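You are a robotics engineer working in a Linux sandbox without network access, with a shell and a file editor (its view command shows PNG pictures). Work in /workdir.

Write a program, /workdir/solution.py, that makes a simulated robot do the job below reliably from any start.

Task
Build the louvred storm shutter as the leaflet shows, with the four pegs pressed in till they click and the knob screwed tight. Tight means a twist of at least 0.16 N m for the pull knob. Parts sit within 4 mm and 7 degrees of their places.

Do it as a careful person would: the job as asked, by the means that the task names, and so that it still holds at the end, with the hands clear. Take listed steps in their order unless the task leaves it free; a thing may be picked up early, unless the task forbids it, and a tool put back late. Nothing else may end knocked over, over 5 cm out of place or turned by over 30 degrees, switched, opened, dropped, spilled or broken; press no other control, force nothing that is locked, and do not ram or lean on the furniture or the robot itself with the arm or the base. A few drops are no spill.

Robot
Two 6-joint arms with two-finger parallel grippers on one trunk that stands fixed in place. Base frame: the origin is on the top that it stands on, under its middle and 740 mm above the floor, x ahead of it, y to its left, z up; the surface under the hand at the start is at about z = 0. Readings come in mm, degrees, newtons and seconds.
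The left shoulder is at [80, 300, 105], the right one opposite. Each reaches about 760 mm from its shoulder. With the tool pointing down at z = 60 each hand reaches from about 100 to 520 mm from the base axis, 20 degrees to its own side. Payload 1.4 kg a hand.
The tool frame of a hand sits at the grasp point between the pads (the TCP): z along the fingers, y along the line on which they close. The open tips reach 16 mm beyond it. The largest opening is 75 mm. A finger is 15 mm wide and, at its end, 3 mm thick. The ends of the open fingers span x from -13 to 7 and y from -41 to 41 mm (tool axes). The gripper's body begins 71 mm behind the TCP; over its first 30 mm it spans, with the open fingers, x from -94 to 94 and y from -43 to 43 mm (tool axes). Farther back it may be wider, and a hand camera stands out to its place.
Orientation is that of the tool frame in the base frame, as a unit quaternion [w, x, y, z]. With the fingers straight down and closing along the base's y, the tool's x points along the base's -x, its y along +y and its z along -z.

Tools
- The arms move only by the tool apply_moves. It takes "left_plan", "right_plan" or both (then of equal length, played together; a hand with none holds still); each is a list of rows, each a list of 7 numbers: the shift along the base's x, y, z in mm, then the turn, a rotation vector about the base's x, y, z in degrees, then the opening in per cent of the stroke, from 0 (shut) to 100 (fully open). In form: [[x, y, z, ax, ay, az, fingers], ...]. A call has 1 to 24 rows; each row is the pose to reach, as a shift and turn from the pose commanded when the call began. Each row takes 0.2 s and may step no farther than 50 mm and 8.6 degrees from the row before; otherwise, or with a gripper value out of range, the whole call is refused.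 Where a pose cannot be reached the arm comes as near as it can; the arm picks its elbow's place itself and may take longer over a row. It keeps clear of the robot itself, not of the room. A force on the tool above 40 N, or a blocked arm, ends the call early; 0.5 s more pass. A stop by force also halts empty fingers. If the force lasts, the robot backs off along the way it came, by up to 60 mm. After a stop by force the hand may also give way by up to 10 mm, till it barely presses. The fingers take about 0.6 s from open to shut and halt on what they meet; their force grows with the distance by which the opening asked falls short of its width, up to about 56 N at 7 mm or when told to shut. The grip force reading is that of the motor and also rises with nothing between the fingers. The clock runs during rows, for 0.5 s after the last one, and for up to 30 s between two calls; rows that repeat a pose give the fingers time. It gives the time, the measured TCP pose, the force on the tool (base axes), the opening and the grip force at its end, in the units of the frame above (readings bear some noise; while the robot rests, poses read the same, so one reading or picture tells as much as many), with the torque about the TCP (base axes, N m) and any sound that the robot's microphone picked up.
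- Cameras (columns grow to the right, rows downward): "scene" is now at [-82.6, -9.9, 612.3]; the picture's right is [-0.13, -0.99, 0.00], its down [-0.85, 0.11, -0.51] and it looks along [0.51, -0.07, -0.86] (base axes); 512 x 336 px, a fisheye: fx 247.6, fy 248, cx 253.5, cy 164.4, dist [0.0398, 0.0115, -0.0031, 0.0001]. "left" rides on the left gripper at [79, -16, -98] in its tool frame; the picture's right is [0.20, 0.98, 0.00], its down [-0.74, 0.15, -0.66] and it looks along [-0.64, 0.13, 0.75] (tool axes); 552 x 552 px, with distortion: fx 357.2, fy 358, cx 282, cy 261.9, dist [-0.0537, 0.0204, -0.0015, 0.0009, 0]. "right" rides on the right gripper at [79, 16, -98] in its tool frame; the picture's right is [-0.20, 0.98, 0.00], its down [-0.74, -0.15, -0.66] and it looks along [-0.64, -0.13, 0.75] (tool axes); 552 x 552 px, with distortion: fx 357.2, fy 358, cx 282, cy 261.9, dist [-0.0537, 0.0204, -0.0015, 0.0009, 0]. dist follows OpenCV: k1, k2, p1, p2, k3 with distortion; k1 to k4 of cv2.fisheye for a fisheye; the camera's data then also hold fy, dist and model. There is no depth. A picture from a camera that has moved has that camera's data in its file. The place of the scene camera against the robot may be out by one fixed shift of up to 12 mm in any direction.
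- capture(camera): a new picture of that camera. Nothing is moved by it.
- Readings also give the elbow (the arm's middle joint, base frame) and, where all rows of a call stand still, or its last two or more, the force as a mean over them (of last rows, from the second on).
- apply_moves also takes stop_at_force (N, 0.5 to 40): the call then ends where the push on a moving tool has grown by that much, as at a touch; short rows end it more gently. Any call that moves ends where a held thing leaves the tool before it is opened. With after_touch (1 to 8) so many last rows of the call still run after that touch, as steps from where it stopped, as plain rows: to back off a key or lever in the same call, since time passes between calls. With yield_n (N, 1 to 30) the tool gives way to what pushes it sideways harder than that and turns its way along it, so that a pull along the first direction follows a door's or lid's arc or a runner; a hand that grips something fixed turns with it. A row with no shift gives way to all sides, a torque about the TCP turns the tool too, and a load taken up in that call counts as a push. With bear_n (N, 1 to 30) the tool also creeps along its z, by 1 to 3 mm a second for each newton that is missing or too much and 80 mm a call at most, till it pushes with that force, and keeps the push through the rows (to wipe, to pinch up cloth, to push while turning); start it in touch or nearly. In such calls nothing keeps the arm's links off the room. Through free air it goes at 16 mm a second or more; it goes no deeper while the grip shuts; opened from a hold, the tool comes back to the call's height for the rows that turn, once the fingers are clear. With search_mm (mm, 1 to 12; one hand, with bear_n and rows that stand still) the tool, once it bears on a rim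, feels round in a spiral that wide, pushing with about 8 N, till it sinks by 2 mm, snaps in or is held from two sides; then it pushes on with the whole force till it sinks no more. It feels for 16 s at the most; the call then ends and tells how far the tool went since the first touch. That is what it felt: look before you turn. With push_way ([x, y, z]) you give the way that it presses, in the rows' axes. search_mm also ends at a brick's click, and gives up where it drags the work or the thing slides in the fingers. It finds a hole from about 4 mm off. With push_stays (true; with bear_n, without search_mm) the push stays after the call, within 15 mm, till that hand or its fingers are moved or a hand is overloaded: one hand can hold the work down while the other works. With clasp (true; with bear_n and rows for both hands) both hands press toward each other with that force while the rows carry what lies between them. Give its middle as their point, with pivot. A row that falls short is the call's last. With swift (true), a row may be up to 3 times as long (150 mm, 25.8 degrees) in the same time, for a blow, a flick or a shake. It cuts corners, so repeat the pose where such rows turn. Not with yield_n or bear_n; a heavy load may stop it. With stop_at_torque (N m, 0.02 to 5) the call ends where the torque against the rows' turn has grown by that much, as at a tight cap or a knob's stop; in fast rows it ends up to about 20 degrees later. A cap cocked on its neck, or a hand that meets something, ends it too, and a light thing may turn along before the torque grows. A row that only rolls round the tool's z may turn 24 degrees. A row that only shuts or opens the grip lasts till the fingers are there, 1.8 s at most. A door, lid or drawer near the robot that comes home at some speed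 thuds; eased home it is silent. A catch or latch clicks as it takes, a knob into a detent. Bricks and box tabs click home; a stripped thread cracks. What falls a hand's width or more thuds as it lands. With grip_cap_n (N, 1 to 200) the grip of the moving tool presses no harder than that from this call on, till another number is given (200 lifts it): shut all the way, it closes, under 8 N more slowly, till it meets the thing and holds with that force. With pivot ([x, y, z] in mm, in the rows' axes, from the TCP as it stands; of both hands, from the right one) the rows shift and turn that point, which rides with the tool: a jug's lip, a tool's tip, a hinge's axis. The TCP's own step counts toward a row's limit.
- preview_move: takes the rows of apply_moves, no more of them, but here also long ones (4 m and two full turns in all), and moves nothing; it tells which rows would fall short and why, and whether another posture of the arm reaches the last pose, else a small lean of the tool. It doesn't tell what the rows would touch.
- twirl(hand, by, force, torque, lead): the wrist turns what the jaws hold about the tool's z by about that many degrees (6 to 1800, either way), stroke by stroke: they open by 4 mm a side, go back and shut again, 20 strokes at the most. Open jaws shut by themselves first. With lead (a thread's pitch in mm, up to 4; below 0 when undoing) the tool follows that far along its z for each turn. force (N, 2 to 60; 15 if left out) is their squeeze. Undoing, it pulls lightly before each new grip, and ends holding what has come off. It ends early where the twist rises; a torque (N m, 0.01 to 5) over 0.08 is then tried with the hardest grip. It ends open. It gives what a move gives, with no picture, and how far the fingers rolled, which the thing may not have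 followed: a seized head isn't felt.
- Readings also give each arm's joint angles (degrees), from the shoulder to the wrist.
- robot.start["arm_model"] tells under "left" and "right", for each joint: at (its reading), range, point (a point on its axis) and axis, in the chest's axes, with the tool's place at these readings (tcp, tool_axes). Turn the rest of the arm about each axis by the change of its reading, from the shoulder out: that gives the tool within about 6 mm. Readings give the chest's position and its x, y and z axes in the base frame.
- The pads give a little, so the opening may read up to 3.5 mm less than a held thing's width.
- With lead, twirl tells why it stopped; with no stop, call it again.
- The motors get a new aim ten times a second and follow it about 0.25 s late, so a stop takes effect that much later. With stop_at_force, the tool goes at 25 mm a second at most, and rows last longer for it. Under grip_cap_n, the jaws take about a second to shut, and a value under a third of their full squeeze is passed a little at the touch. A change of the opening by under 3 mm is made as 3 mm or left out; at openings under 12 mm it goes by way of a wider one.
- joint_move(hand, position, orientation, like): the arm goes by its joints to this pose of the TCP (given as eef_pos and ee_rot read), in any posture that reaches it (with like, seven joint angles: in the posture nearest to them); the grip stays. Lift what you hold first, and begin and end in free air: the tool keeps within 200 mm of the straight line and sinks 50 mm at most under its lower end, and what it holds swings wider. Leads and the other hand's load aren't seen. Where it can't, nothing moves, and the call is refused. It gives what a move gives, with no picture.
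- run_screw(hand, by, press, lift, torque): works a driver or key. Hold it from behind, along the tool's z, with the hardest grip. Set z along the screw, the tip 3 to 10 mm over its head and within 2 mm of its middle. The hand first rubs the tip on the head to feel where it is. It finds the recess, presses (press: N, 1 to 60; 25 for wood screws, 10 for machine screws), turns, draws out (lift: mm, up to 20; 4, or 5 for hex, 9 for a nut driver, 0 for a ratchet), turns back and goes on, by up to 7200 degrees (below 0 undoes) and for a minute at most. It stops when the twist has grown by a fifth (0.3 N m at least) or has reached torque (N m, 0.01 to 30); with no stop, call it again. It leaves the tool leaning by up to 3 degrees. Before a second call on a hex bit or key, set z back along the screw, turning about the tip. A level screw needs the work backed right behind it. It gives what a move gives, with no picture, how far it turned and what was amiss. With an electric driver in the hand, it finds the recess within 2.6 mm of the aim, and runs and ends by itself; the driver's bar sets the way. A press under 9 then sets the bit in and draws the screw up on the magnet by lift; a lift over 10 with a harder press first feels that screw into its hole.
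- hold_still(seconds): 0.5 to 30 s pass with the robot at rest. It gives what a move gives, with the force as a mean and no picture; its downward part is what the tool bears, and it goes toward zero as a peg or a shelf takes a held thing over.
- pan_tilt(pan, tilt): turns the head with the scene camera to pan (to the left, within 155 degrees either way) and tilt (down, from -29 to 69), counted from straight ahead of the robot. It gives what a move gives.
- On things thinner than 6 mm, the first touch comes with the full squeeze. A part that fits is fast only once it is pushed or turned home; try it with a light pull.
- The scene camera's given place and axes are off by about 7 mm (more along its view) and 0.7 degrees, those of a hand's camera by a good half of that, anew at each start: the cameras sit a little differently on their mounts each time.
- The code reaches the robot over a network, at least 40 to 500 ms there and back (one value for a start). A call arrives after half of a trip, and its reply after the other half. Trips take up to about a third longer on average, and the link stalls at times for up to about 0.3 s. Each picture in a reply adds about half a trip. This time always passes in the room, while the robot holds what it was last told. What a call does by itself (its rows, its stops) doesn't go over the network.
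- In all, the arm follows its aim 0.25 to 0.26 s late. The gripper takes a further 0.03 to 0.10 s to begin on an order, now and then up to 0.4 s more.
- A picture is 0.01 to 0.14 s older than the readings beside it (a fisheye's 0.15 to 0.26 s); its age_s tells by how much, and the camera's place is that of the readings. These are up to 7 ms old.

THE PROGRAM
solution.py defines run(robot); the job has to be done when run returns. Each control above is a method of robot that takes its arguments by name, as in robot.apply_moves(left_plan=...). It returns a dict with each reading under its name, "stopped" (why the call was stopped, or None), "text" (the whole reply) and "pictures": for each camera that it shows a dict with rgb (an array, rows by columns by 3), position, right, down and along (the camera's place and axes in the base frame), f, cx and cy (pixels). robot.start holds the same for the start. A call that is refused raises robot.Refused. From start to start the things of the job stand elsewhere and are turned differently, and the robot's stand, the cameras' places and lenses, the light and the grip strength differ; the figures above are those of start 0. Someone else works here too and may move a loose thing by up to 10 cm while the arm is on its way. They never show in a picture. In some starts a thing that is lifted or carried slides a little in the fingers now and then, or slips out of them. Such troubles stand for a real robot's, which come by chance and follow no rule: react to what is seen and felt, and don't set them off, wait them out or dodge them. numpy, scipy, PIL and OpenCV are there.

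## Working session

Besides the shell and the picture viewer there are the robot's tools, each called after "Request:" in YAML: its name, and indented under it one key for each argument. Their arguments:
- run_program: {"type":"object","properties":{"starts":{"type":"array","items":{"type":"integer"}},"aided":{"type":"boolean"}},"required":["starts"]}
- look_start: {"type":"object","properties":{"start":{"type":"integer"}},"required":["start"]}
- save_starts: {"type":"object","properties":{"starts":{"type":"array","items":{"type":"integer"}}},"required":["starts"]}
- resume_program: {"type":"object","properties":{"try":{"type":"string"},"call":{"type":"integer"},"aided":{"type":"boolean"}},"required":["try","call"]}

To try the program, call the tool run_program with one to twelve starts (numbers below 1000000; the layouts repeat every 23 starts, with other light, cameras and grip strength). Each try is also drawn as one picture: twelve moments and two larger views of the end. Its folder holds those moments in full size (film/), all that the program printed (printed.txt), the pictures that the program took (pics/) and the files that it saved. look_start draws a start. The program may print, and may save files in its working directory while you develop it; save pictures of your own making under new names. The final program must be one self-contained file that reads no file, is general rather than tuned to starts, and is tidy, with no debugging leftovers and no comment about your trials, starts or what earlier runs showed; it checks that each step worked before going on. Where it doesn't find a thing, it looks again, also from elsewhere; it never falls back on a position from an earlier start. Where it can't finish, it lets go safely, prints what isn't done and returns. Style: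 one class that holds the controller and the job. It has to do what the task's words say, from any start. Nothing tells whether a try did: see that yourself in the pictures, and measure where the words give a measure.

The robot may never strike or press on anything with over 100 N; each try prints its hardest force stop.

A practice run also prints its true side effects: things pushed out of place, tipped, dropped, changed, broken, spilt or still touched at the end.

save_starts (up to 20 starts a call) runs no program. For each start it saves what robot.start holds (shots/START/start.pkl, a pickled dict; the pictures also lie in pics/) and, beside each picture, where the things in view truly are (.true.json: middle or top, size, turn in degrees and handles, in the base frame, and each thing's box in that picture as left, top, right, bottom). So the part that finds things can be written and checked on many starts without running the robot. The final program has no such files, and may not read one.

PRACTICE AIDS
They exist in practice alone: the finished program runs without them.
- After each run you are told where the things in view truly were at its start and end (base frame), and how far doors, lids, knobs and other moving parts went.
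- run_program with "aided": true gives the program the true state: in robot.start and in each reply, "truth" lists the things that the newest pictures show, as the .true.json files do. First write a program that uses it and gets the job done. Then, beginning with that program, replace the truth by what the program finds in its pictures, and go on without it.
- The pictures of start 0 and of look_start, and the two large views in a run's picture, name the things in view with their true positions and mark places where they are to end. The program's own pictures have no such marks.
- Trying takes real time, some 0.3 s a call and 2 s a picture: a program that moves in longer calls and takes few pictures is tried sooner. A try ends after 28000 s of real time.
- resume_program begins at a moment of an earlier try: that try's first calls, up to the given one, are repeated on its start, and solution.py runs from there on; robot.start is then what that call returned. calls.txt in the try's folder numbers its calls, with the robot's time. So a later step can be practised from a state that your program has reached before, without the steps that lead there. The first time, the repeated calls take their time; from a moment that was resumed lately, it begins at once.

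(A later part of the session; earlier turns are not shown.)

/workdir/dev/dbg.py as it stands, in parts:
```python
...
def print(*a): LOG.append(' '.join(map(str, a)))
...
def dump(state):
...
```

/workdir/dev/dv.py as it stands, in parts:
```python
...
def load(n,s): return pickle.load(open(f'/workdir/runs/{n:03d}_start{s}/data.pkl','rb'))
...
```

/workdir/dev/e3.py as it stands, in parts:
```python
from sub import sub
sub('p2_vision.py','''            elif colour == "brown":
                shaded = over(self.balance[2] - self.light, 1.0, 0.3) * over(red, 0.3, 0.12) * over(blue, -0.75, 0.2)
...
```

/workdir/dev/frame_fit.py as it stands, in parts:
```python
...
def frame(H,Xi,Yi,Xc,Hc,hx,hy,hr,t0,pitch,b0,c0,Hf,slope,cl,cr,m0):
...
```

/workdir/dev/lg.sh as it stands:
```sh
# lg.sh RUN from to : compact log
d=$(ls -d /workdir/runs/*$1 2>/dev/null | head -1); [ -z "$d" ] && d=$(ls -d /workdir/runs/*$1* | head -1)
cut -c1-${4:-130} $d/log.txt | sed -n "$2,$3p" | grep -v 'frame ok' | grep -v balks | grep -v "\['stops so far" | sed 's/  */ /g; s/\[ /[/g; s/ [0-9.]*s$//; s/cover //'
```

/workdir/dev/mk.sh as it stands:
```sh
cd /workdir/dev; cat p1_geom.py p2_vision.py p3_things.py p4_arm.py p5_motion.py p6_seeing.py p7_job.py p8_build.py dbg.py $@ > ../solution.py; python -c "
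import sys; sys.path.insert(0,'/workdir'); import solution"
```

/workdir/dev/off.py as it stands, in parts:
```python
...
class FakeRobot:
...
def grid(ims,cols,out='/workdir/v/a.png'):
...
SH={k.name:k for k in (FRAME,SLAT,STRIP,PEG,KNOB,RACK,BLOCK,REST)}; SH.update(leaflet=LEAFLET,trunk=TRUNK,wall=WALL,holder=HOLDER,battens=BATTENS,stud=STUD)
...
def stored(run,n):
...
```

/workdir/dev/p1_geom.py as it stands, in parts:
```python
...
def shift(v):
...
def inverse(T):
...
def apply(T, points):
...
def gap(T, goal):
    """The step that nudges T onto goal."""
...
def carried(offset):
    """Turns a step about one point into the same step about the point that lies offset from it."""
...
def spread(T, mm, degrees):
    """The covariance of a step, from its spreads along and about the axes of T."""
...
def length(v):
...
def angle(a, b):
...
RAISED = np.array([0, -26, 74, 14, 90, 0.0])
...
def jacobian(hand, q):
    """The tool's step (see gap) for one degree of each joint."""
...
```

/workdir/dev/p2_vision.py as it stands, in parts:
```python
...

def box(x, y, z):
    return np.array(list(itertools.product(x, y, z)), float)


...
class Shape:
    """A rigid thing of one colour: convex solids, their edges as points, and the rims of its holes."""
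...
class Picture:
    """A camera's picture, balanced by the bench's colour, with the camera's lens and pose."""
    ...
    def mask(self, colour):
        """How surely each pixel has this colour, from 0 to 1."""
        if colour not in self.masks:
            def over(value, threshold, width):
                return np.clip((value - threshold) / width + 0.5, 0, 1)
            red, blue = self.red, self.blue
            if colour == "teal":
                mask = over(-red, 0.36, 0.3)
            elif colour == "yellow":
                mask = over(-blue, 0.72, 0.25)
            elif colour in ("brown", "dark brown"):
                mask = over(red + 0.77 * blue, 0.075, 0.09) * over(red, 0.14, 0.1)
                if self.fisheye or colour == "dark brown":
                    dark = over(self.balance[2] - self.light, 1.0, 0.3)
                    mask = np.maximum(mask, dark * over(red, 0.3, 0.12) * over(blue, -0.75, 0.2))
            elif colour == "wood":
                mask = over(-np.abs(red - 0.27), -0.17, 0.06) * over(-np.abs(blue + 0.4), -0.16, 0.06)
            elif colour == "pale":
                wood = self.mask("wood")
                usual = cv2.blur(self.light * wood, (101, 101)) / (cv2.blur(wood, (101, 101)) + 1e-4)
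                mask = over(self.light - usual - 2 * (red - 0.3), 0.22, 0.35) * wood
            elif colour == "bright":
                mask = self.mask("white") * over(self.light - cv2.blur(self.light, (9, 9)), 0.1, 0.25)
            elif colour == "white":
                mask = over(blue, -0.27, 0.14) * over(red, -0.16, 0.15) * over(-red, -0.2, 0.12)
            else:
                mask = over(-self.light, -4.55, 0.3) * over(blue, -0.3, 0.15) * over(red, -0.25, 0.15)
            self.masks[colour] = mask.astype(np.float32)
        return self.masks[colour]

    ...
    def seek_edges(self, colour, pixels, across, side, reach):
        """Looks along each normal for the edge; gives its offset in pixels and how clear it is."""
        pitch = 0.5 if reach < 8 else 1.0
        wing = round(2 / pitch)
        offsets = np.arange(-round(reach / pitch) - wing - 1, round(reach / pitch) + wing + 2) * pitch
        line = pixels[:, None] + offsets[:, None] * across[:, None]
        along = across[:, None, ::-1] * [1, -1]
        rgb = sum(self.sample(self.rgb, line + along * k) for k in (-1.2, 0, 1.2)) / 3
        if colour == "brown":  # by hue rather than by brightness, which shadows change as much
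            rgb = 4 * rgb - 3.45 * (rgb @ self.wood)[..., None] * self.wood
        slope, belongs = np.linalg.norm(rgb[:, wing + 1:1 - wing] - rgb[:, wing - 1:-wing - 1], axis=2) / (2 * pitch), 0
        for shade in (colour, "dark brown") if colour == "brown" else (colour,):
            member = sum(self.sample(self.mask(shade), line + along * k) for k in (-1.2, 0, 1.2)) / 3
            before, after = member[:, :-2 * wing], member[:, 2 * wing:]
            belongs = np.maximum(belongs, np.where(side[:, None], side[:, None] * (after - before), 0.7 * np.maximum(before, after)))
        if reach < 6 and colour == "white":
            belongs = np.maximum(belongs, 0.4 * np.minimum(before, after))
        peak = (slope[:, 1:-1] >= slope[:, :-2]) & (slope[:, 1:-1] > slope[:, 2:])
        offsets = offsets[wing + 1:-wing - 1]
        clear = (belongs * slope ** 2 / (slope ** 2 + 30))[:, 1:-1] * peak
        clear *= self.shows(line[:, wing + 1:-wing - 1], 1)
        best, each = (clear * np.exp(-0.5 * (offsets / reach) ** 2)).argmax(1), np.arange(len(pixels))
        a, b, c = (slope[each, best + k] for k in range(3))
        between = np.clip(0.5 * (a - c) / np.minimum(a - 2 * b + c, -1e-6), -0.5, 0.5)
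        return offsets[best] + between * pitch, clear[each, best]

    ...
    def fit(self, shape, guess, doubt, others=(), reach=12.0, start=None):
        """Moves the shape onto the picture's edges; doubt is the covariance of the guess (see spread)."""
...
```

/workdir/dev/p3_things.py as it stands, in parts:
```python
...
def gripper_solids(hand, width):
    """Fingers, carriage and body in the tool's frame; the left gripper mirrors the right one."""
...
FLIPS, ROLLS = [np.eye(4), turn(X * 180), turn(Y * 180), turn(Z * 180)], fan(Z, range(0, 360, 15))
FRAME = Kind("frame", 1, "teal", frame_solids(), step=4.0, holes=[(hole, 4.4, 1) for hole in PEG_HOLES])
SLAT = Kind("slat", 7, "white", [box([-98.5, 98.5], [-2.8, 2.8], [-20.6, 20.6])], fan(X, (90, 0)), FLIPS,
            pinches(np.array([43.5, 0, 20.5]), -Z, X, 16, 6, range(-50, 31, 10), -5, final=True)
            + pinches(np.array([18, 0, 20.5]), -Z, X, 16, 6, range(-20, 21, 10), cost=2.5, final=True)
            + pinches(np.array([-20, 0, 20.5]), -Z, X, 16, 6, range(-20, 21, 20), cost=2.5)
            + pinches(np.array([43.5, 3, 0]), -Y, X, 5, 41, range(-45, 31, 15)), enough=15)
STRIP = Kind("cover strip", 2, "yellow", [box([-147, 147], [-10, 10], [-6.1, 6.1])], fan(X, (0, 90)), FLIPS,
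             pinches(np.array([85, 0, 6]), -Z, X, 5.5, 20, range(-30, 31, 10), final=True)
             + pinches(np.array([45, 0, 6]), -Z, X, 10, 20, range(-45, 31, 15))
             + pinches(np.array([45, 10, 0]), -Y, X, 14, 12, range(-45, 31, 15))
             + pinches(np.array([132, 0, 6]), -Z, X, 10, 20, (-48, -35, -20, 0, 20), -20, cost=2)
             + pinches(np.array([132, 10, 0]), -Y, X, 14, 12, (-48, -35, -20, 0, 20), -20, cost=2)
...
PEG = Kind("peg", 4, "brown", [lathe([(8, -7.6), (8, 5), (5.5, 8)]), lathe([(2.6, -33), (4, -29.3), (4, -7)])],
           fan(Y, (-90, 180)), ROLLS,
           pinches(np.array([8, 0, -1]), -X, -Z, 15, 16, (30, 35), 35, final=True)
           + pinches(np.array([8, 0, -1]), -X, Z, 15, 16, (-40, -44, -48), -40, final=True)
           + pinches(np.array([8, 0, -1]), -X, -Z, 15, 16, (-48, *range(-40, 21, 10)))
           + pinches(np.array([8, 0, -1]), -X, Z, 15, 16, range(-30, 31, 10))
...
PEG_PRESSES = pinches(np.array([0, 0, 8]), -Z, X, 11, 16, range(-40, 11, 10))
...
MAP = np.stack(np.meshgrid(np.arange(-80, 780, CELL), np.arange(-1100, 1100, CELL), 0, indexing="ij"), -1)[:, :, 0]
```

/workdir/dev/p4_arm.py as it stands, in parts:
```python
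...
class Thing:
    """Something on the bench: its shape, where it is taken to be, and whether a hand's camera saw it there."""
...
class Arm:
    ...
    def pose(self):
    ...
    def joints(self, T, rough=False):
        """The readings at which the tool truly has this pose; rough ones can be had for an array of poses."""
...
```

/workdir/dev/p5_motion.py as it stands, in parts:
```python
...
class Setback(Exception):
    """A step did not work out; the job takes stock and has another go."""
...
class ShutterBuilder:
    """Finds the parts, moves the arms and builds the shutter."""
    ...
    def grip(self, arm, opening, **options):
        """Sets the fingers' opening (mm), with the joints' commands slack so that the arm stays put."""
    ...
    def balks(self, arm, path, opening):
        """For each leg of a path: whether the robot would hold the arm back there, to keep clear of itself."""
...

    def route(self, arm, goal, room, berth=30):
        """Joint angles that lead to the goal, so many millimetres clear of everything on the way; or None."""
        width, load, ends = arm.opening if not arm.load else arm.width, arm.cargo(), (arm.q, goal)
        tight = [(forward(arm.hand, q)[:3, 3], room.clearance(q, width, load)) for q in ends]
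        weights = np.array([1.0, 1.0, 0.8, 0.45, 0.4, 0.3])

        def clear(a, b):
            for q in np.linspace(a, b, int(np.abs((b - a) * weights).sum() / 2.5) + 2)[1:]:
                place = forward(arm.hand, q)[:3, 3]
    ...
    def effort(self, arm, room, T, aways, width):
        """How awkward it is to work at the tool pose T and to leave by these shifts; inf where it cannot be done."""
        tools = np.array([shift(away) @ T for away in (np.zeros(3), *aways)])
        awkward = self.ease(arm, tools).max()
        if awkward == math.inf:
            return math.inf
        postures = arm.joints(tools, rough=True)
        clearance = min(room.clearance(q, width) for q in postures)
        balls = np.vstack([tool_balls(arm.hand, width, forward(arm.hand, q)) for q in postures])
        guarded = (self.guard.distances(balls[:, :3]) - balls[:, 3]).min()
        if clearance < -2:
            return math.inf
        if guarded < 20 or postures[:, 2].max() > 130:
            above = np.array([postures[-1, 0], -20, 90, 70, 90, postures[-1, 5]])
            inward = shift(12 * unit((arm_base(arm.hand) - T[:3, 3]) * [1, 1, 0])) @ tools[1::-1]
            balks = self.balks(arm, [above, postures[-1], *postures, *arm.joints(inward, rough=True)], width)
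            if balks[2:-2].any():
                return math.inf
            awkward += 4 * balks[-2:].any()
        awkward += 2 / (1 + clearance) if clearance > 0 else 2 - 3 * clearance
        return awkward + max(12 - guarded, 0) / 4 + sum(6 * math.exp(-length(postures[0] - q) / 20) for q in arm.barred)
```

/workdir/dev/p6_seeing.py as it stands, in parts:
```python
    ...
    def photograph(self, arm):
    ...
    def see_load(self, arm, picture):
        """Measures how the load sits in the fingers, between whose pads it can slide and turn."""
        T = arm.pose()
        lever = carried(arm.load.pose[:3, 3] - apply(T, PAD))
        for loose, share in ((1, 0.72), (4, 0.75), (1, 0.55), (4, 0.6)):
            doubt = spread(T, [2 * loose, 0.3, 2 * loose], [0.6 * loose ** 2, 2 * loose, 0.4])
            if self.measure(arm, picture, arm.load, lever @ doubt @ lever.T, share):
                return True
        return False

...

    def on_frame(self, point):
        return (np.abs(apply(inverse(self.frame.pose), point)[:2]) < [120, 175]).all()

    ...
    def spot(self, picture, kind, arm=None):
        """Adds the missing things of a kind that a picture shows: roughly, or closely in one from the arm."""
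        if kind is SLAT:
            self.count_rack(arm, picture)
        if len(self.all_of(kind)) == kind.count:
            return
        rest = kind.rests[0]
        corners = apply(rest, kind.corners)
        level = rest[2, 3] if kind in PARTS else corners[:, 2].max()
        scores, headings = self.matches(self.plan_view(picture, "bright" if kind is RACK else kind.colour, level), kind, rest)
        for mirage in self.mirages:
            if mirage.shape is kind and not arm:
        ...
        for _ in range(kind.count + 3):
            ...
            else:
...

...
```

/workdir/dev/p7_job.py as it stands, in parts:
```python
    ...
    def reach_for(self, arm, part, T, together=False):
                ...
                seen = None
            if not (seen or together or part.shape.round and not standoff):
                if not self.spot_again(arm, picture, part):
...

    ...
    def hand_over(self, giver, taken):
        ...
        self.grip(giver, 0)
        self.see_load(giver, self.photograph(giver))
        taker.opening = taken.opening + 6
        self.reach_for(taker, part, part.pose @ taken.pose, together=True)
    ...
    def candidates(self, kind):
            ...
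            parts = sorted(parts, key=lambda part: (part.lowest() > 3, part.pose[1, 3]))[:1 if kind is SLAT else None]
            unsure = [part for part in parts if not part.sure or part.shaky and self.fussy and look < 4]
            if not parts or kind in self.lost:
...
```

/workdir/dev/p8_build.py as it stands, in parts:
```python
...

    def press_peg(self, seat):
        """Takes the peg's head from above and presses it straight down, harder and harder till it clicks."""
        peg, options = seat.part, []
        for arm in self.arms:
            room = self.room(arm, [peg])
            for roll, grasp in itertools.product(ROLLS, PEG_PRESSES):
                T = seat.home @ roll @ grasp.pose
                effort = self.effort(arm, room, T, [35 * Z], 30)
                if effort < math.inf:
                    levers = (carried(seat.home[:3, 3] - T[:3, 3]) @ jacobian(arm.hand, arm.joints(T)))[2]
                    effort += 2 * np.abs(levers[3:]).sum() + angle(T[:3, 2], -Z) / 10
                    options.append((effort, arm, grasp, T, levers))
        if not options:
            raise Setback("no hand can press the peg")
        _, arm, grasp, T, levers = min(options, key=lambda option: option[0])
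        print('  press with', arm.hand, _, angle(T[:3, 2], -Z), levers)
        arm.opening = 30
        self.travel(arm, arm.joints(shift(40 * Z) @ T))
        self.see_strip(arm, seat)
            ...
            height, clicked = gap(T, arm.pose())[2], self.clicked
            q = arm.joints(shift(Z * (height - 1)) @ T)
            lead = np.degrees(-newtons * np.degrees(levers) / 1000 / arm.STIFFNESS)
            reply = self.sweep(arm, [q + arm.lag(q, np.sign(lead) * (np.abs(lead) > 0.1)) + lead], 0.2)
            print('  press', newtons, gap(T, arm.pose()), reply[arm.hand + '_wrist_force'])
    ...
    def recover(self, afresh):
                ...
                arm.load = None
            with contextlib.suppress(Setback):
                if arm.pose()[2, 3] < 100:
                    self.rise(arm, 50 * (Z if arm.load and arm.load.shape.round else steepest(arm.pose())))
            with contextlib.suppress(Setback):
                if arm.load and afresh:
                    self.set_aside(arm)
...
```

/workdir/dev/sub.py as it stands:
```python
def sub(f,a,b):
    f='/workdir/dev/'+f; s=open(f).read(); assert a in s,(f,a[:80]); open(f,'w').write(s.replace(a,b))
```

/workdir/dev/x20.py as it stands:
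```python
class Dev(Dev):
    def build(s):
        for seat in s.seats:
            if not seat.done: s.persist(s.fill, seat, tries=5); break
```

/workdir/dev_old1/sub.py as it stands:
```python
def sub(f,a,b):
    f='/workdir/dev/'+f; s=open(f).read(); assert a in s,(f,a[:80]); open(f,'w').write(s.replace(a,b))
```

```bash
cd /workdir/dev; sh lg.sh 045_start101 318 424 125 | grep -v "route\|strip 2 t"
```

```text
 miss 2.2 [1.22 -1.14 0.65 -0.36 -0.13 -0.15]
 lowered [-0.08 -0.49 -0. -0.31 0.02 0.12]
 lowered [0.11 2.7 0.18 0.16 0.15 0.19]
 lowered [1.97 1.15 1.78 0.94 -0.12 -0.05]
 lowered [0.87 0.93 0.84 0.07 -0.24 0.08]
 #113 r strip* ok n136 0.89/1.0 x1 d [0. -0.5 0.1 -0. 0.1 -0. ]
 now [0.28 -1.45 0.91 -0.71 -0.1 0.02] [44.35 40.68]
 #114 r strip ok n165 0.99/1.0 x1 d [0.2 -0.4 0.1 0. -0. 0.1]
 seated [-0.41 -0.19 0.06 0. -0.03 0.14]
 plan @[258. -273.]>R3>@[158. 43.] t996
 #115 r strip ok n140 0.80/0.9 x1 d [-0.8 0.2 0. -0.7 0.2 0.1]
 #116 r strip ok n110 0.81/1.0 x1 d [0.7 0.1 0.5 0.6 -0.1 -0.1]
 TEXT 1014.2 ["right hand out of reach, approached as far as the arm can: row 1 (row 1: the arm would meet the robot's body
SETBACK the right arm was stopped: out of reach
 plan @[258. -273.]>R11>@[474. -406.]>R2>@[158. 43.] t1016
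 #117 r strip NO n56 0.55/0.0 x11 d [0.2 -0. 1.8 -0.4 -0.1 0.1]
 #117 r strip ok n129 0.78/0.0 x21 d [-0.9 1.5 3.3 4.6 -0.7 -1.1]
SETBACK the strip is not where it was
 plan @[272. -274.]>R3>@[158. 43.] t1045
 #118 r strip ok n138 0.59/0.7 x45 d [-15.4 2.2 2. -0.4 -0.2 0.1]
 #119 r strip ok n106 0.76/1.0 x6 d [1.2 -0.9 0.6 -0. -0.2 -0.1]
 TEXT 1055.4 ["right hand out of reach, approached as far as the arm can: row 4 (row 4: the arm would meet the robot's body
SETBACK the right arm was stopped: out of reach
 plan @[257. -272.]>R11>@[424. -400.]>R2>@[158. 43.] t1058
 #120 r strip NO n42 0.50/0.0 x11 d [0.1 0.2 0.6 -0.2 -0.1 0.1]
 #120 r strip ok n74 0.90/0.0 x8 d [-0.1 4.7 0.6 -1.7 0. -0.5]
SETBACK the strip is not where it was
 plan @[283. -269.]>R16>L2>@[158. 43.] t1082
 #121 r strip NO n39 0.28/0.0 x7 d [0. -0.8 0.1 -0.4 -0. -0.4]
 #121 r strip ok n153 0.80/1.0 x14 d [-10.2 0.8 0.1 0.2 0.7 -1. ]
SETBACK the strip is not where it was
 plan @[259. -273.]>R11>@[496. -432.]>R1>@[158. 43.] t1111
 #122 r strip NO n36 0.47/0.0 x11 d [0. 0. 0. -0. -0. -0.]
 #122 r strip ok n122 0.71/0.0 x56 d [-2.7 2. 9.3 -1.7 -0.4 -0.9]
SETBACK the strip is not where it was
 plan @[292. -273.]>R3>@[158. 43.] t1138
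 #123 r strip ok n158 0.82/1.0 x30 d [-37.5 0.9 3.4 -0.2 -0.3 -0.2]
 #124 r strip ok n152 0.80/0.5 x45 d [2.1 0.4 0.3 -0.9 -0.1 -0. ]
 closed to 0.0
SETBACK the right hand missed the strip
 look_at [256. -272. 25.] strip
 #125 r frame NO n0 0.00/0.0 x1 d [0. 0. 0. 0. 0. 0.]
 forget strip [256. -272. 25.]
 #125 r peg ok n90 0.94/0.9 x1 d [-0. 0.5 -0.4 1.3 -0.4 -1.2]
 forget knob [262. -426. 14.]
 #125 r peg block NO n70 0.33/0.0 x7 d [-3. -2.9 -0.1 -0. 0. -0.3]
 #125 r rest NO n134 0.46/0.4 x3 d [-0.9 0.1 -0.5 -0. 0.1 -0.1]
 #125 r strip ok n94 0.96/0.5 x5 d [2.7 3.8 -3.2 -1.7 -0.2 1.4]
 #125 r knob ok n86 0.97/0.9 x1 d [0.1 2.4 -0.2 -0.2 0.4 1.7]
 plan @[277. -273.]>R16>L2>@[158. 43.] t1166
 #126 r strip NO n20 0.17/0.0 x6 d [0. 2.5 -0.1 0.3 -0. -0.7]
 #126 r strip ok n131 0.69/0.7 x17 d [-5.2 1.1 8. -1.2 -0.3 0.1]
SETBACK the strip is not where it was
 plan @[262. -274.]>R2>@[158. 43.] t1184
 #127 r strip ok n155 0.60/0.4 x45 d [0. 0.1 0. -0.2 -0. 0.1]
 #128 r strip NO n82 0.44/0.2 x45 d [3.4 0.1 -0.1 0.1 -0.1 -0.1]
 #128 r strip ok n154 0.79/0.2 x55 d [-8.2 2.6 14.2 -6.2 -0.8 0.7]
SETBACK the strip is not where it was
 plan @[316. -275.]>R3>@[158. 43.] t1233
 #129 r strip NO n150 0.78/0.2 x45 d [-54. 1.3 4.7 -0.9 -0.1 -0.2]
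 #129 r strip ok n217 0.83/0.9 x1 d [-13.9 3.2 7.5 -0.1 0.1 0.1]
SETBACK the strip is not where it was
 plan @[266. -275.]>R3>@[158. 43.] t1235
 #130 r strip NO n98 0.62/0.4 x45 d [-7.9 0.6 3.1 -0.6 -0.3 0.2]
 #130 r strip ok n179 0.81/0.8 x49 d [-55.4 2.4 12. -2.6 -0.4 0.5]
SETBACK the strip is not where it was
```

```bash
cd /workdir/dev; python ms.py 5 0.55 045_start101:115,116,117,118,119,120,122,123,124,125,126,127,128,129,130
```

```text
(no output)
```

View /workdir/v/a.png

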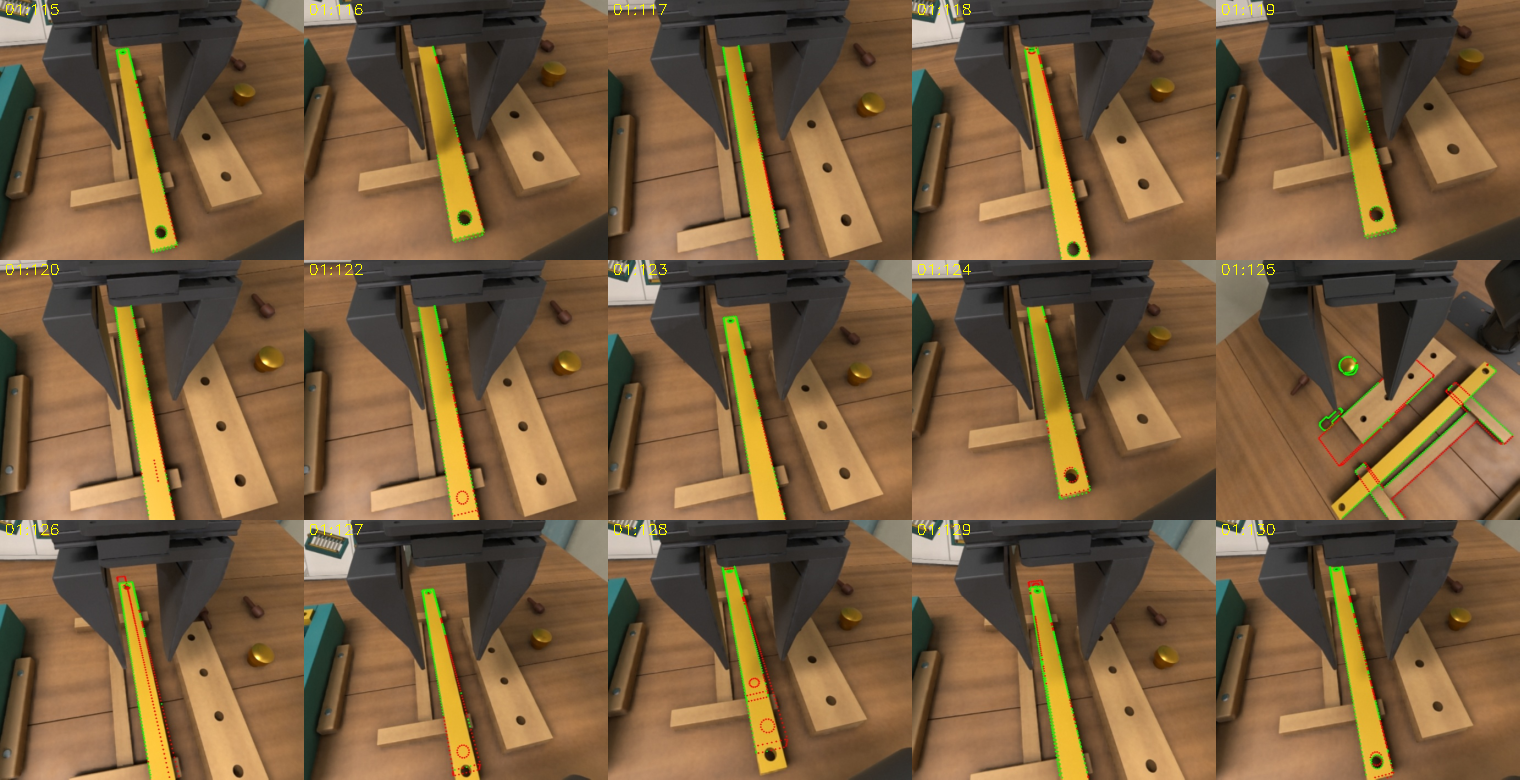

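```bash
cd /workdir/dev; cat > t55.py <<'E'
from off import *
ims=[]
for n in (115,117,120,122,127):
    e,p=stored('045_start101',n); m=[m for m in e['meas'] if m['name']=='cover strip'][0]; p.pose=m['cam']
    others=[(Shape('dark',gripper_solids(e['hand'],round(e['width'])),2.0),e['tool'])]
    f=p.fit(STRIP,m['guess'],m['doubt']+spread(m['guess'],.7,.3),others,10)
    px,fo,good,idx,ac=f.marks; miss=((fo-px)*ac).sum(1); pts=STRIP.points[idx]; o=[]
    for y in (-10,10):
        for z in (-6.1,6.1):
            k=(np.abs(pts[:,1]-y)<.01)&(np.abs(pts[:,2]-z)<.01)
            if k.any(): o.append(f'({y},{z}) n{k.sum()} g{good[k].mean():.2f} m{np.median(miss[k]):.1f}')
    print(n,f'{f.share:.2f}',*o)
    im=np.clip(p.rgb[...,::-1]*1.2,0,255).astype(np.uint8); c=np.round(np.median(px,0)).astype(int); x0,y0=max(c[0]-45,0),max(c[1]-45,0)
    im=cv2.resize(im[y0:y0+90,x0:x0+90],None,fx=3.4,fy=3.4,interpolation=cv2.INTER_CUBIC)
    for x,g in zip(px,good): cv2.circle(im,tuple(np.round((x-[x0,y0]+.5)*3.4-.5).astype(int).tolist()),1,(0,255,0) if g else (0,0,255),-1)
    ims.append(im)
grid(ims,5)
E
python t55.py
```

```text
115 0.85 (-10,6.1) n98 g0.72 m-0.4 (10,6.1) n26 g1.00 m-0.3
117 0.42 (-10,6.1) n77 g0.36 m-0.1 (10,6.1) n7 g1.00 m-0.3
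120 0.29 (-10,6.1) n77 g0.29 m0.0
122 0.46 (-10,6.1) n76 g0.46 m-0.0
127 0.59 (-10,6.1) n98 g0.38 m0.1 (10,-6.1) n1 g0.00 m-0.7 (10,6.1) n98 g0.93 m-0.0
```

View /workdir/v/a.png

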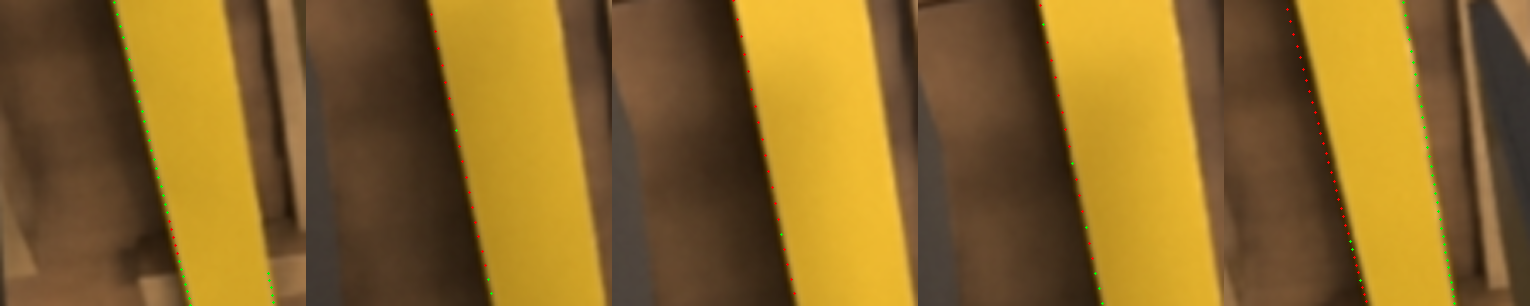

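```bash
cd /workdir/dev; cat > t56.py <<'E'
from off import *
import random
random.seed(1); out={}
for d in sorted(glob.glob('../runs/045*')):
    S=pickle.load(open(d+'/store.pkl','rb'))
    for e in S:
        for k,m in enumerate(e['meas']):
            if m['name'] in('cover strip','knob') and length(m['fit'][:3,3]-e['tool'][:3,3])<200 and m['count']>15 and (m['share']<.8 or e['n']%4==0) and m['fit'][2,3]<35:
                p=Picture(e['data'],m['cam'],e['balance']); sh=SH[m['name']]
                others=[(Shape('dark',gripper_solids(e['hand'],round(e['width'])),2.0),e['tool'])]
                f=p.fit(sh,m['guess'],m['doubt']+spread(m['guess'],1,.3),others,7,m['fit'])
                out[d[-3:],e['n'],k]=(m['name'][0],f.share,f.count,f.pose[:3,3])
pickle.dump(out,open(sys.argv[1],'wb'))
E
python t56.py /tmp/a.pkl; cat > e.py <<'E'
from sub import sub
sub('p2_vision.py','''                mask = over(-blue, 0.72, 0.25)
''','''                mask = over(-blue, 0.72, 0.25)
            elif colour == "bright yellow":
                mask = self.mask("yellow") * over(self.light - self.balance[2], -0.1, 1.0)
''')
sub('p2_vision.py','''        for shade in (colour, "dark brown") if colour == "brown" else (colour,):''','''        for shade in SHADES.get(colour, [colour]):''')
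sub('p2_vision.py','''def box(x, y, z):''','''SHADES = {"brown": ["brown", "dark brown"], "yellow": ["yellow", "bright yellow"]}


def box(x, y, z):''')
E
python e.py; python t56.py /tmp/b.pkl; python - <<'E'
import pickle,numpy as np
a,b=[pickle.load(open(f'/tmp/{x}.pkl','rb')) for x in 'ab']
for kind in 'ck':
    K=[k for k in a if a[k][0]==kind]; A=np.array([a[k][1] for k in K]); B=np.array([b[k][1] for k in K]); D=np.array([np.linalg.norm(a[k][3]-b[k][3]) for k in K])
    print(kind,len(K),np.percentile(A,[10,25,50,75]).round(2),np.percentile(B,[10,25,50,75]).round(2),'worse',(B<A-.05).sum(),'better',(B>A+.05).sum(),'moved',np.percentile(D,[50,90,99]).round(1))
E
python t55.py
```

```text
c 55 [0.46 0.64 0.75 0.89] [0.47 0.82 0.96 0.99] worse 1 better 30 moved [0.1 3.4 7.5]
k 29 [0.65 0.72 0.8  0.95] [0.66 0.72 0.8  0.96] worse 0 better 0 moved [0. 0. 0.]
115 0.99 (-10,6.1) n98 g1.00 m-0.0 (10,6.1) n7 g1.00 m-0.4
117 1.00 (-10,6.1) n77 g1.00 m-0.0 (10,6.1) n7 g1.00 m-0.4
120 1.00 (-10,6.1) n77 g1.00 m0.0
122 1.00 (-10,6.1) n76 g1.00 m0.0
127 0.65 (-10,6.1) n98 g1.00 m-0.0 (10,-6.1) n1 g0.00 m-1.8 (10,6.1) n98 g0.47 m-0.6
```

```bash
cd /workdir/dev; sh lg.sh 045_start95 180 208 110; echo; sh lg.sh 045_start102 556 590 100 | grep -v "frame NO"; python ms.py 6 0.45 045_start95:54,55,56,57,58,59 045_start93:77,78,79,80,81,82
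```

```text
 #65 l slat* NO n42 0.45/0.5 x44 d [2.9 1.7 -3. -0. 0. 0.1]
 #65 l slat* NO n46 0.49/0.8 x56 d [9.9 2.8 -11.3 4. 0.9 -1.8]
 #65 l slat* NO n43 0.46/0.5 x44 d [2.9 1.7 -3. -0. 0. 0.1]
 #65 l slat* NO n42 0.44/0.8 x56 d [8.9 1. -9.9 3.3 0.7 -2.5]
 #66 r slat NO n84 0.38/0.4 x43 d [2.5 0.6 -3.5 1. 0. -0.7]
 #67 r slat NO n77 0.37/0.5 x42 d [-6.2 -2.9 6.4 0.2 0.1 -0.3]
SETBACK something is in the way of the right hand
slat 7 t521 call322
 plan @[351. 37.]>Lh>R2>@[319. -362.] t521
 #68 l slat* NO n39 0.43/0.4 x44 d [2.9 1.4 -2.9 0.1 0. 0.1]
 #68 l slat* NO n40 0.42/0.4 x56 d [0.2 -2.3 -0.9 3.4 0.8 -0.8]
 #68 l slat* NO n39 0.43/0.4 x44 d [2.9 1.4 -2.9 0.1 0. 0.1]
 #68 l slat* NO n39 0.43/0.6 x56 d [8.9 2.2 -9.8 2.7 0.5 -2. ]
 #69 r slat NO n49 0.49/0.4 x43 d [1.1 0.3 1.4 -0.1 -0.3 0.2]
 #70 r slat NO n32 0.56/0.4 x42 d [26.5 14. -28. -0.6 -0.4 0.7]
 closed to 0.0
SETBACK the right hand missed the slat
slat 7 t562 call349
 plan @[369. 46.]>Lh>R2>@[319. -362.] t562
 #71 l slat* NO n43 0.50/0.7 x44 d [8.6 4.2 -8.6 0. -0. 0. ]
 #71 l slat* NO n46 0.48/0.5 x56 d [6. 2.8 -6.9 1.7 0.4 -1.7]
 #71 l slat* NO n43 0.50/0.7 x44 d [8.6 4.3 -8.6 0. -0. -0. ]
 #71 l slat* NO n38 0.42/0.6 x56 d [6.6 5.2 -8.4 0.8 -0. -3.4]
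 #72 r slat NO n48 0.51/0.4 x43 d [9.3 4.3 -10.1 -0.2 -0.2 0.3]
 #73 r slat NO n49 0.46/0.4 x42 d [-4.2 -1.8 2.8 0.4 0.3 -0.4]
 closed to 0.0
SETBACK the right hand missed the slat
 forget slat [528. 269. 39.]
slat 7 t617 call380

 survey [('?', [573.0, 245.0]), ('frame', [309.0, 240.0]), ('knob', [656.0, -8.0]), ('strip',
 look_at [282. 332. 8.] peg
 forget peg [282. 332. 8.]
 look_at [282. 332. 10.] None
 survey [('?', [573.0, 245.0]), ('frame', [309.0, 240.0]), ('knob', [656.0, -8.0]), ('strip',
 look_at [274. 266. 8.] peg
 forget peg [274. 266. 8.]
 look_at [274. 266. 10.] None
 survey [('?', [573.0, 245.0]), ('frame', [309.0, 240.0]), ('knob', [656.0, -8.0]), ('strip',
 look_at [314. 338. 8.] peg
 forget peg [314. 338. 8.]
 look_at [314. 338. 10.] None
 survey [('?', [573.0, 245.0]), ('frame', [309.0, 240.0]), ('knob', [656.0, -8.0]), ('strip',
 look_at [304. 262. 8.] peg
 forget peg [304. 262. 8.]
 look_at [304. 262. 10.] None
 survey [('?', [573.0, 245.0]), ('frame', [309.0, 240.0]), ('knob', [656.0, -8.0]), ('strip',
 look_at [-38. 276. 8.] peg
 forget peg [-38. 276. 8.]
 look_at [-38. 276. 10.] None
 survey [('?', [573.0, 245.0]), ('frame', [309.0, 240.0]), ('knob', [656.0, -8.0]), ('strip',
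SETBACK no peg is to be made out
peg 4 t1345 call1110
```

```bash
cd /workdir/dev; for a in "93 256 264" "93 336 342" "93 484 491" "98 302 308" "98 436 442" "105 285 291"; do set -- $a; echo "== $1"; sh lg.sh 045_start$1 $2 $3 100 | grep -v "frame NO"; done
```

```text
== 93
 plan @[151. -474.]>R15>@[374. -70.]>R2>@[410. -230.] t737
 #84 r peg NO n0 0.00/0.0 x7 d [0. 0. 0. 0. -0. 0.]
 #84 r peg ok n60 0.62/0.7 x3 d [2.4 0.3 -0.3 2.3 -0.1 2.2]
SETBACK the peg is not where it was
== 93
 plan @[134. -754.]>R9>@[150. -632.]>R1>@[412. -502.] t945
 #102 r peg NO n21 0.18/0.1 x7 d [-0.8 -1.5 0.2 0.4 -0.1 -0.7]
 #102 r peg ok n89 1.00/1.0 x1 d [0.5 -0.6 -0.6 3.9 -2. 0.7]
SETBACK the peg is not where it was
== 93
 plan @[149. -434.]>R25>@[414. -98.]>L1>@[232. -231.] t1167
 #132 r peg NO n0 0.00/0.0 x7 d [0. 0. 0. 0. 0. 0.]
SETBACK the peg is not where it was
== 98
 plan @[134. -622.]>R9>@[228. 32.]>L1>@[398. -125.] t950
 #100 r peg NO n0 0.00/0.0 x7 d [0. 0. 0. 0. 0. 0.]
 #100 r peg ok n79 0.71/0.8 x7 d [2.6 0.8 0. 2.2 -0.6 2.4]
SETBACK the peg is not where it was
== 98
 forget peg [501. -407. 8.]
 #126 r peg ok n67 0.74/0.8 x6 d [-0.6 0.6 -0.4 -1.3 -3.2 1.9]
 plan @[503. -407.]>R1>@[399. -397.] t1271
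 #127 r peg NO n39 0.44/0.5 x7 d [-1. 0.1 -0. 0.1 -1.3 2.2]
 #127 r peg ok n66 0.73/0.7 x7 d [-0.5 0.5 -0.3 -0.8 6.1 -3.5]
SETBACK the peg is not where it was
== 105
 look_at [502. -192. 8.] peg
 forget peg [502. -192. 8.]
 #101 r peg ok n99 0.91/0.9 x1 d [0.5 -0.4 -0.2 1. 6. -2. ]
 plan @[7. -643.]>R4>@[405. -38.] t758
 #102 r peg NO n0 0.00/0.0 x7 d [0. 0. 0. 0. 0. 0.]
SETBACK the peg is not where it was
```

```bash
cd /workdir/dev; sh lg.sh 045_start95 170 179 110;  python ms.py 6 0.45 045_start95:62,63,64,65,66,67 045_start93:84,102,132 045_start98:100,127 045_start105:102
```

```text
slat 7 t467 call282
 look_at [351. 206. 28.] slat
 #61 l frame NO n0 0.00/0.0 x2 d [0. 0. 0. 0. 0. 0.]
 #61 l slat ok n74 1.00/0.8 x1 d [0.6 0.4 0.2 0.1 -0. -0. ]
 plan @[352. 206.]>L4>R2>@[319. -362.] t471
 #62 l slat ok n202 0.99/1.0 x1 d [0.2 -0.5 0.3 -0.3 0.1 0.1]
 #63 l slat ok n228 0.96/0.9 x1 d [0.3 -0.2 0.6 0.1 -0.1 -0. ]
 #64 l slat* ok n85 0.98/0.9 x1 d [0.1 0.1 0.2 0.2 -0.3 0.1]
 plan @[352. 204.]>Lh>R2>@[319. -362.] t484
```

View /workdir/v/a.png

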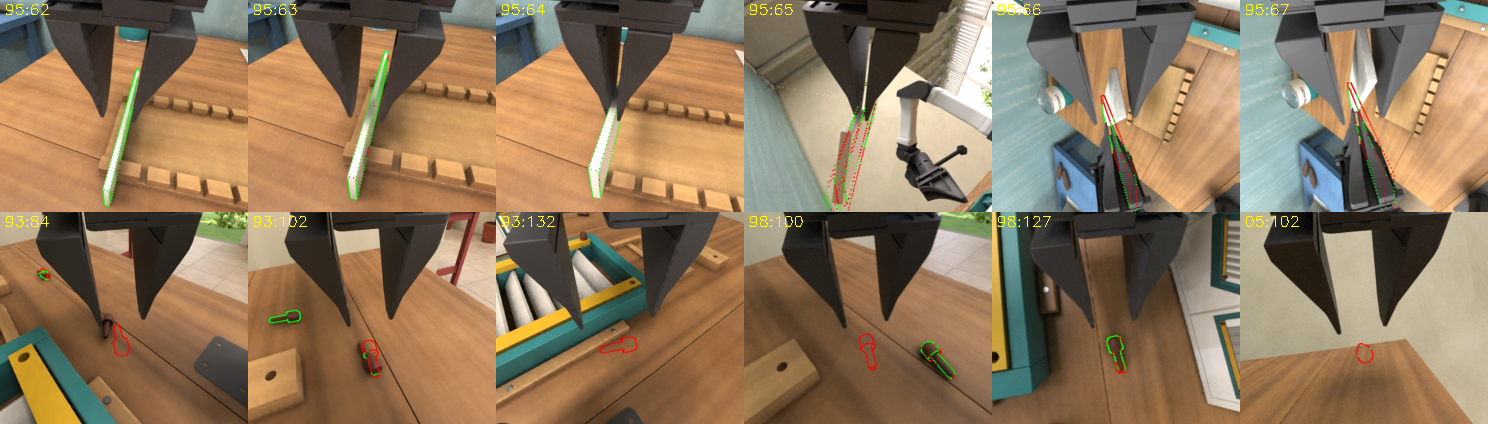

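```bash
cd /workdir/dev; for a in "98 474 508" "102 512 545" "106 306 338"; do set -- $a; echo "== $1"; sh lg.sh 045_start$1 $2 $3 100 | grep -v "frame NO\|strip\|offset\|lowered\|miss\|peg\* ok\|width" | awk '/^ press [0-9]/{printf "%s:%s/%s ",$2,$5,$NF; next}{print}'; done
```

```text
== 98
 seated [-0.01 -0.42 9.7 -0.96 -1.3 0. ]
 press with right 2.441026938044693 9.999999999999975 [0. -5.84 -4.25 0.11 0.01 -0.03]
 #140 r peg NO n21 0.38/0.6 x2 d [-0.7 0.1 -0. 0. 0.2 -0. ]
 proud 9.704610359790294 [-0.01 -0.42 9.7 -2.01 0.49 135.11]
4:8.51/6.8] 7:5.26/11.3] 10:4.82/16.1] 13:4.82/18.0] 16:4.39/21.5] 19:3.51/23.4] 22:1.62/26.0] 25:-1.63/27.9] 28:-2.49/32.9] SETBACK the peg has not clicked
peg 2 t1389 call1033
 #141 r peg NO n12 0.35/0.4 x4 d [-1.3 1. 0.1 -0.5 0. -0.1]
 #142 r peg ok n38 0.75/0.7 x6 d [-3. 1.3 -3.2 -0.7 -1.8 -2.5]
 seated [-2.53 1.34 6.52 -1.78 -3.09 -0. ]
 press with right 3.189290230625733 9.999999999999975 [0. -5.83 -4.25 0.11 0.23 -0.02]
 #144 r peg ok n28 0.56/0.5 x2 d [-0.6 0.4 -0.7 0.1 -0.2 -0.1]
 proud 5.84733317898359 [-3.16 1.7 5.85 -4.58 0.31 132.13]
4:6.24/8.8] 7:5.36/11.7] == 102
 press with left 2.055765869790343 0.0 [0. -2.83 -3.96 0.38 -0.08 -0.01]
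 #155 l peg NO n17 0.34/0.5 x2 d [-0.3 0. -0. 0. 0.2 -0. ]
 proud 9.905943445212415 [-0.11 0.07 9.91 1.27 0.18 -119.61]
4:7.13/6.1] 7:3.81/9.7] 10:3.27/17.2] 13:2.75/19.3] 16:2.32/21.0] 19:1.01/22.2] 22:-0.94/24.8] 25:-2.29/28.7] 28:-6.35/28.8] SETBACK the peg has not clicked
peg 3 t1135 call935
 #156 l peg ok n28 0.61/0.4 x4 d [-1.1 -2.3 -2.4 0.4 -0.2 -0. ]
 seated [-1.05 -1.67 7.63 1.27 -1.01 0. ]
 press with left 3.1731735929931952 0.0 [0. -2.76 -4.39 -0.03 -0.6 0.05]
 #158 l peg NO n25 0.50/0.7 x2 d [0.2 -0.5 -0.3 0.2 -0.3 -0.1]
 proud 7.6337824975647095 [-1.06 -1.67 7.63 1.81 0.99 -134.94]
4:6.82/6.3] 7:6.33/11.2] 10:5.3/12.8]  TEXT 1158.5 ['heard: snap']
== 106
 seated [-2. 1.05 5.67 -1.95 -4.18 0. ]
 press with right 2.2300902098373863 9.999999999999975 [0. -6.38 -4.44 -0.06 -0.01 -0.01]
 #105 r peg ok n37 0.74/0.8 x2 d [0.8 0.5 1. -0.2 -0.1 -0. ]
 proud 6.595431749335262 [-1.16 1.6 6.6 -6.12 0.56 136.17]
4:3.33/5.7] 7:0.2/10.5] 10:-0.47/14.8] 13:-0.94/17.6] 16:-2.26/20.3] 19:-3.14/23.8] 22:-4.21/26.2] 25:-9.36/27.0] SETBACK the peg has not clicked
peg 1 t832 call517
 #106 r peg ok n29 0.72/0.9 x4 d [-2.2 -0.5 -1.1 0.1 -0.4 -0. ]
 seated [-2.69 -1.18 5.6 0.94 -3.84 -0. ]
 press with right 3.1402837111171826 9.999999999999975 [0. -6.39 -4.45 -0.07 0.21 -0.02]
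 #108 r peg ok n43 0.86/0.8 x1 d [0.3 -0.1 -0.3 0.2 -0. -0.1]
 proud 5.346027833405884 [-2.44 -1.3 5.35 5.82 0.87 -165.21]
4:3.58/7.8] 7:2.64/10.1] 10:1.11/12.3] 
```

```bash
cd /workdir/dev; cat > e.py <<'E'
from sub import sub
sub('p8_build.py','''            with contextlib.suppress(Setback):
                if arm.pose()[2, 3] < 100:''','''            with contextlib.suppress(Setback):
                if not arm.load and not arm.opening:
                    self.grip(arm, arm.width + 16)
            with contextlib.suppress(Setback):
                if arm.pose()[2, 3] < 100:''')
sub('p8_build.py','''    def press_peg(self, seat):
        """Takes the peg's head from above and presses it straight down, harder and harder till it clicks."""
        peg, options = seat.part, []
        for arm in self.arms:
            room = self.room(arm, [peg])
            for roll, grasp in itertools.product(ROLLS, PEG_PRESSES):
                T = seat.home @ roll @ grasp.pose
                effort = self.effort(arm, room, T, [35 * Z], 30)
                if effort < math.inf:
                    levers = (carried(seat.home[:3, 3] - T[:3, 3]) @ jacobian(arm.hand, arm.joints(T)))[2]
                    effort += 2 * np.abs(levers[3:]).sum() + angle(T[:3, 2], -Z) / 10
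                    options.append((effort, arm, grasp, T, levers))
        if not options:
            raise Setback("no hand can press the peg")
        _, arm, grasp, T, levers = min(options, key=lambda option: option[0])
        print('  press with', arm.hand, _, angle(T[:3, 2], -Z), levers)
        arm.opening = 30
''','''    def best_press(self, seat):
        """How best to press a peg: (arm, grasp, tool pose, by how much each joint is led for each newton)."""
        options, least, best = [], math.inf, None
        for arm in self.arms:
            room = self.room(arm, [seat.part])
            for roll, grasp in itertools.product(ROLLS, PEG_PRESSES):
                T = seat.home @ roll @ grasp.pose
                effort = self.effort(arm, room, T, [35 * Z], 30)
                if effort < math.inf:
                    levers = np.degrees(carried(seat.home[:3, 3] - T[:3, 3]) @ jacobian(arm.hand, arm.joints(T)))[2]
                    give = np.degrees(-levers / 1000 / arm.STIFFNESS)
                    options.append((effort + 6 * np.abs(give[3:]).sum() + angle(T[:3, 2], -Z) / 10, arm, grasp, T, give))
        for effort, arm, grasp, T, give in sorted(options, key=lambda option: option[0]):
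            if effort < least:
                effort += self.balks_at(arm, arm.joints(T) + np.outer([0, 15, 26], give), 16) @ [10, 4]
                if effort < least:
                    least, best = effort, (arm, grasp, T, give)
        if best is None:
            raise Setback("no hand can press the peg")
        print('  press with', best[0].hand, least, min(option[0] for option in options), angle(best[2][:3, 2], -Z), best[0].joints(best[2]))
        return best

    def press_peg(self, seat):
        """Takes the peg's head from above and presses it straight down, harder and harder till it clicks."""
        arm, grasp, T, give = self.best_press(seat)
        peg, arm.opening = seat.part, 30
''')
sub('p8_build.py','''            q = arm.joints(shift(Z * (height - 1)) @ T)
            lead = np.degrees(-newtons * np.degrees(levers) / 1000 / arm.STIFFNESS)
''','''            q, lead = arm.joints(shift(Z * (height - 1)) @ T), newtons * give
''')
sub('p5_motion.py','''    def route(self''','''    def balks_at(self, arm, postures, opening):
        """The same for the steps between these postures, wherever the arm is now."""
        above = np.array([postures[0][0], -20, 90, 70, 90, postures[0][5]])
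        return self.balks(arm, [above, *postures], opening)[2:]

    def route(self''')
sub('p5_motion.py','''            above = np.array([postures[-1, 0], -20, 90, 70, 90, postures[-1, 5]])
''','')
sub('p5_motion.py','''            balks = self.balks(arm, [above, postures[-1], *postures, *arm.joints(inward, rough=True)], width)
            if balks[2:-2].any():''','''            balks = self.balks_at(arm, [postures[-1], *postures, *arm.joints(inward, rough=True)], width)
            if balks[:-2].any():''')
sub('p7_job.py','''part.shaky and self.fussy and look < 4]''','''part.shaky and self.attempt % 5 and look < 4]''')
sub('p6_seeing.py','''        for loose, share in ((1, 0.72), (4, 0.75), (1, 0.55), (4, 0.6)):
            doubt = spread(T, [2 * loose, 0.3, 2 * loose], [0.6 * loose ** 2, 2 * loose, 0.4])
''','''        for slide, lean, swivel, share in ((2, 0.6, 2, 0.72), (8, 10, 8, 0.75), (2, 0.6, 2, 0.55), (8, 1, 25, 0.8), (8, 10, 8, 0.6)):
            doubt = spread(T, [slide, 0.3, slide], [lean, swivel, 0.4])
''')
sub('p7_job.py','''            if not (seen or together or part.shape.round and not standoff):''','''            if together and not part.sure:
                raise Setback(f"neither hand's camera makes out the {part.shape.name}")
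            if not (seen or together or part.shape.round and not standoff):''')
sub('p7_job.py','''        self.see_load(giver, self.photograph(giver))
        taker.opening''','''        part.sure = self.see_load(giver, self.photograph(giver)) or not self.fussy
        taker.opening''')
sub('p6_seeing.py','''    def on_frame(self, point):
        return (np.abs(apply(inverse(self.frame.pose), point)[:2]) < [120, 175]).all()''','''    def on_frame(self, points):
        return (np.abs(apply(inverse(self.frame.pose), points)[..., :2]) < [120, 175]).all(-1)''')
sub('p6_seeing.py','''        for mirage in self.mirages:''','''        if kind is PEG and not arm:
            scores[self.on_frame(MAP)] *= 0.5
        for mirage in self.mirages:''')
E
python e.py; cat > t57.py <<'E'
from off import *
for n in (65,68,71):
    e,p=stored('045_start95',n); m=e['meas'][0]; b=ShutterBuilder(FakeRobot(RAISED)); b.frame=Thing(FRAME,shift([0,0,-999])); a=b.arms[0]; a.q=e['q']; a.width=e['width']
    a.tool=inverse(a.pose())@e['tool']; a.correct=lambda c:None; a.mount=inverse(a.pose())@m['cam']; p.pose=m['cam']; s=Thing(SLAT,m['guess']); b.things.append(s); a.load=s; a.hold=inverse(a.pose())@s.pose
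    t=time.time(); r=b.see_load(a,p); print(n,r,gap(inverse(a.pose())@m['guess'],a.hold).round(1),f'{time.time()-t:.1f}')
E
python t57.py; python ck.py 045_start103 peg3 0; sh mk.sh ck_.py x20.py
```

```text
65 False [0. 0. 0. 0. 0. 0.] 3.9
68 False [0. 0. 0. 0. 0. 0.] 4.5
71 False [0. 0. 0. 0. 0. 0.] 3.6
045_start103 call 699
```

```bash
cd /workdir/dev; cat > e.py <<'E'
from sub import sub
sub('p6_seeing.py','''((2, 0.6, 2, 0.72), (8, 10, 8, 0.75), (2, 0.6, 2, 0.55), (8, 1, 25, 0.8), (8, 10, 8, 0.6)):
            doubt = spread(T, [slide, 0.3, slide], [lean, swivel, 0.4])
''','''((1, 0.72), (4, 0.75), (1, 0.55), (4, 0.6)):
            doubt = spread(T, [2 * loose, 0.3, 2 * loose], [0.6 * loose ** 2, 2 * loose, 0.4])
''')
sub('p6_seeing.py','for slide, lean, swivel, share in','for loose, share in')
E
python e.py; sh mk.sh ck_.py x20.py
```

```text
(no output)
```

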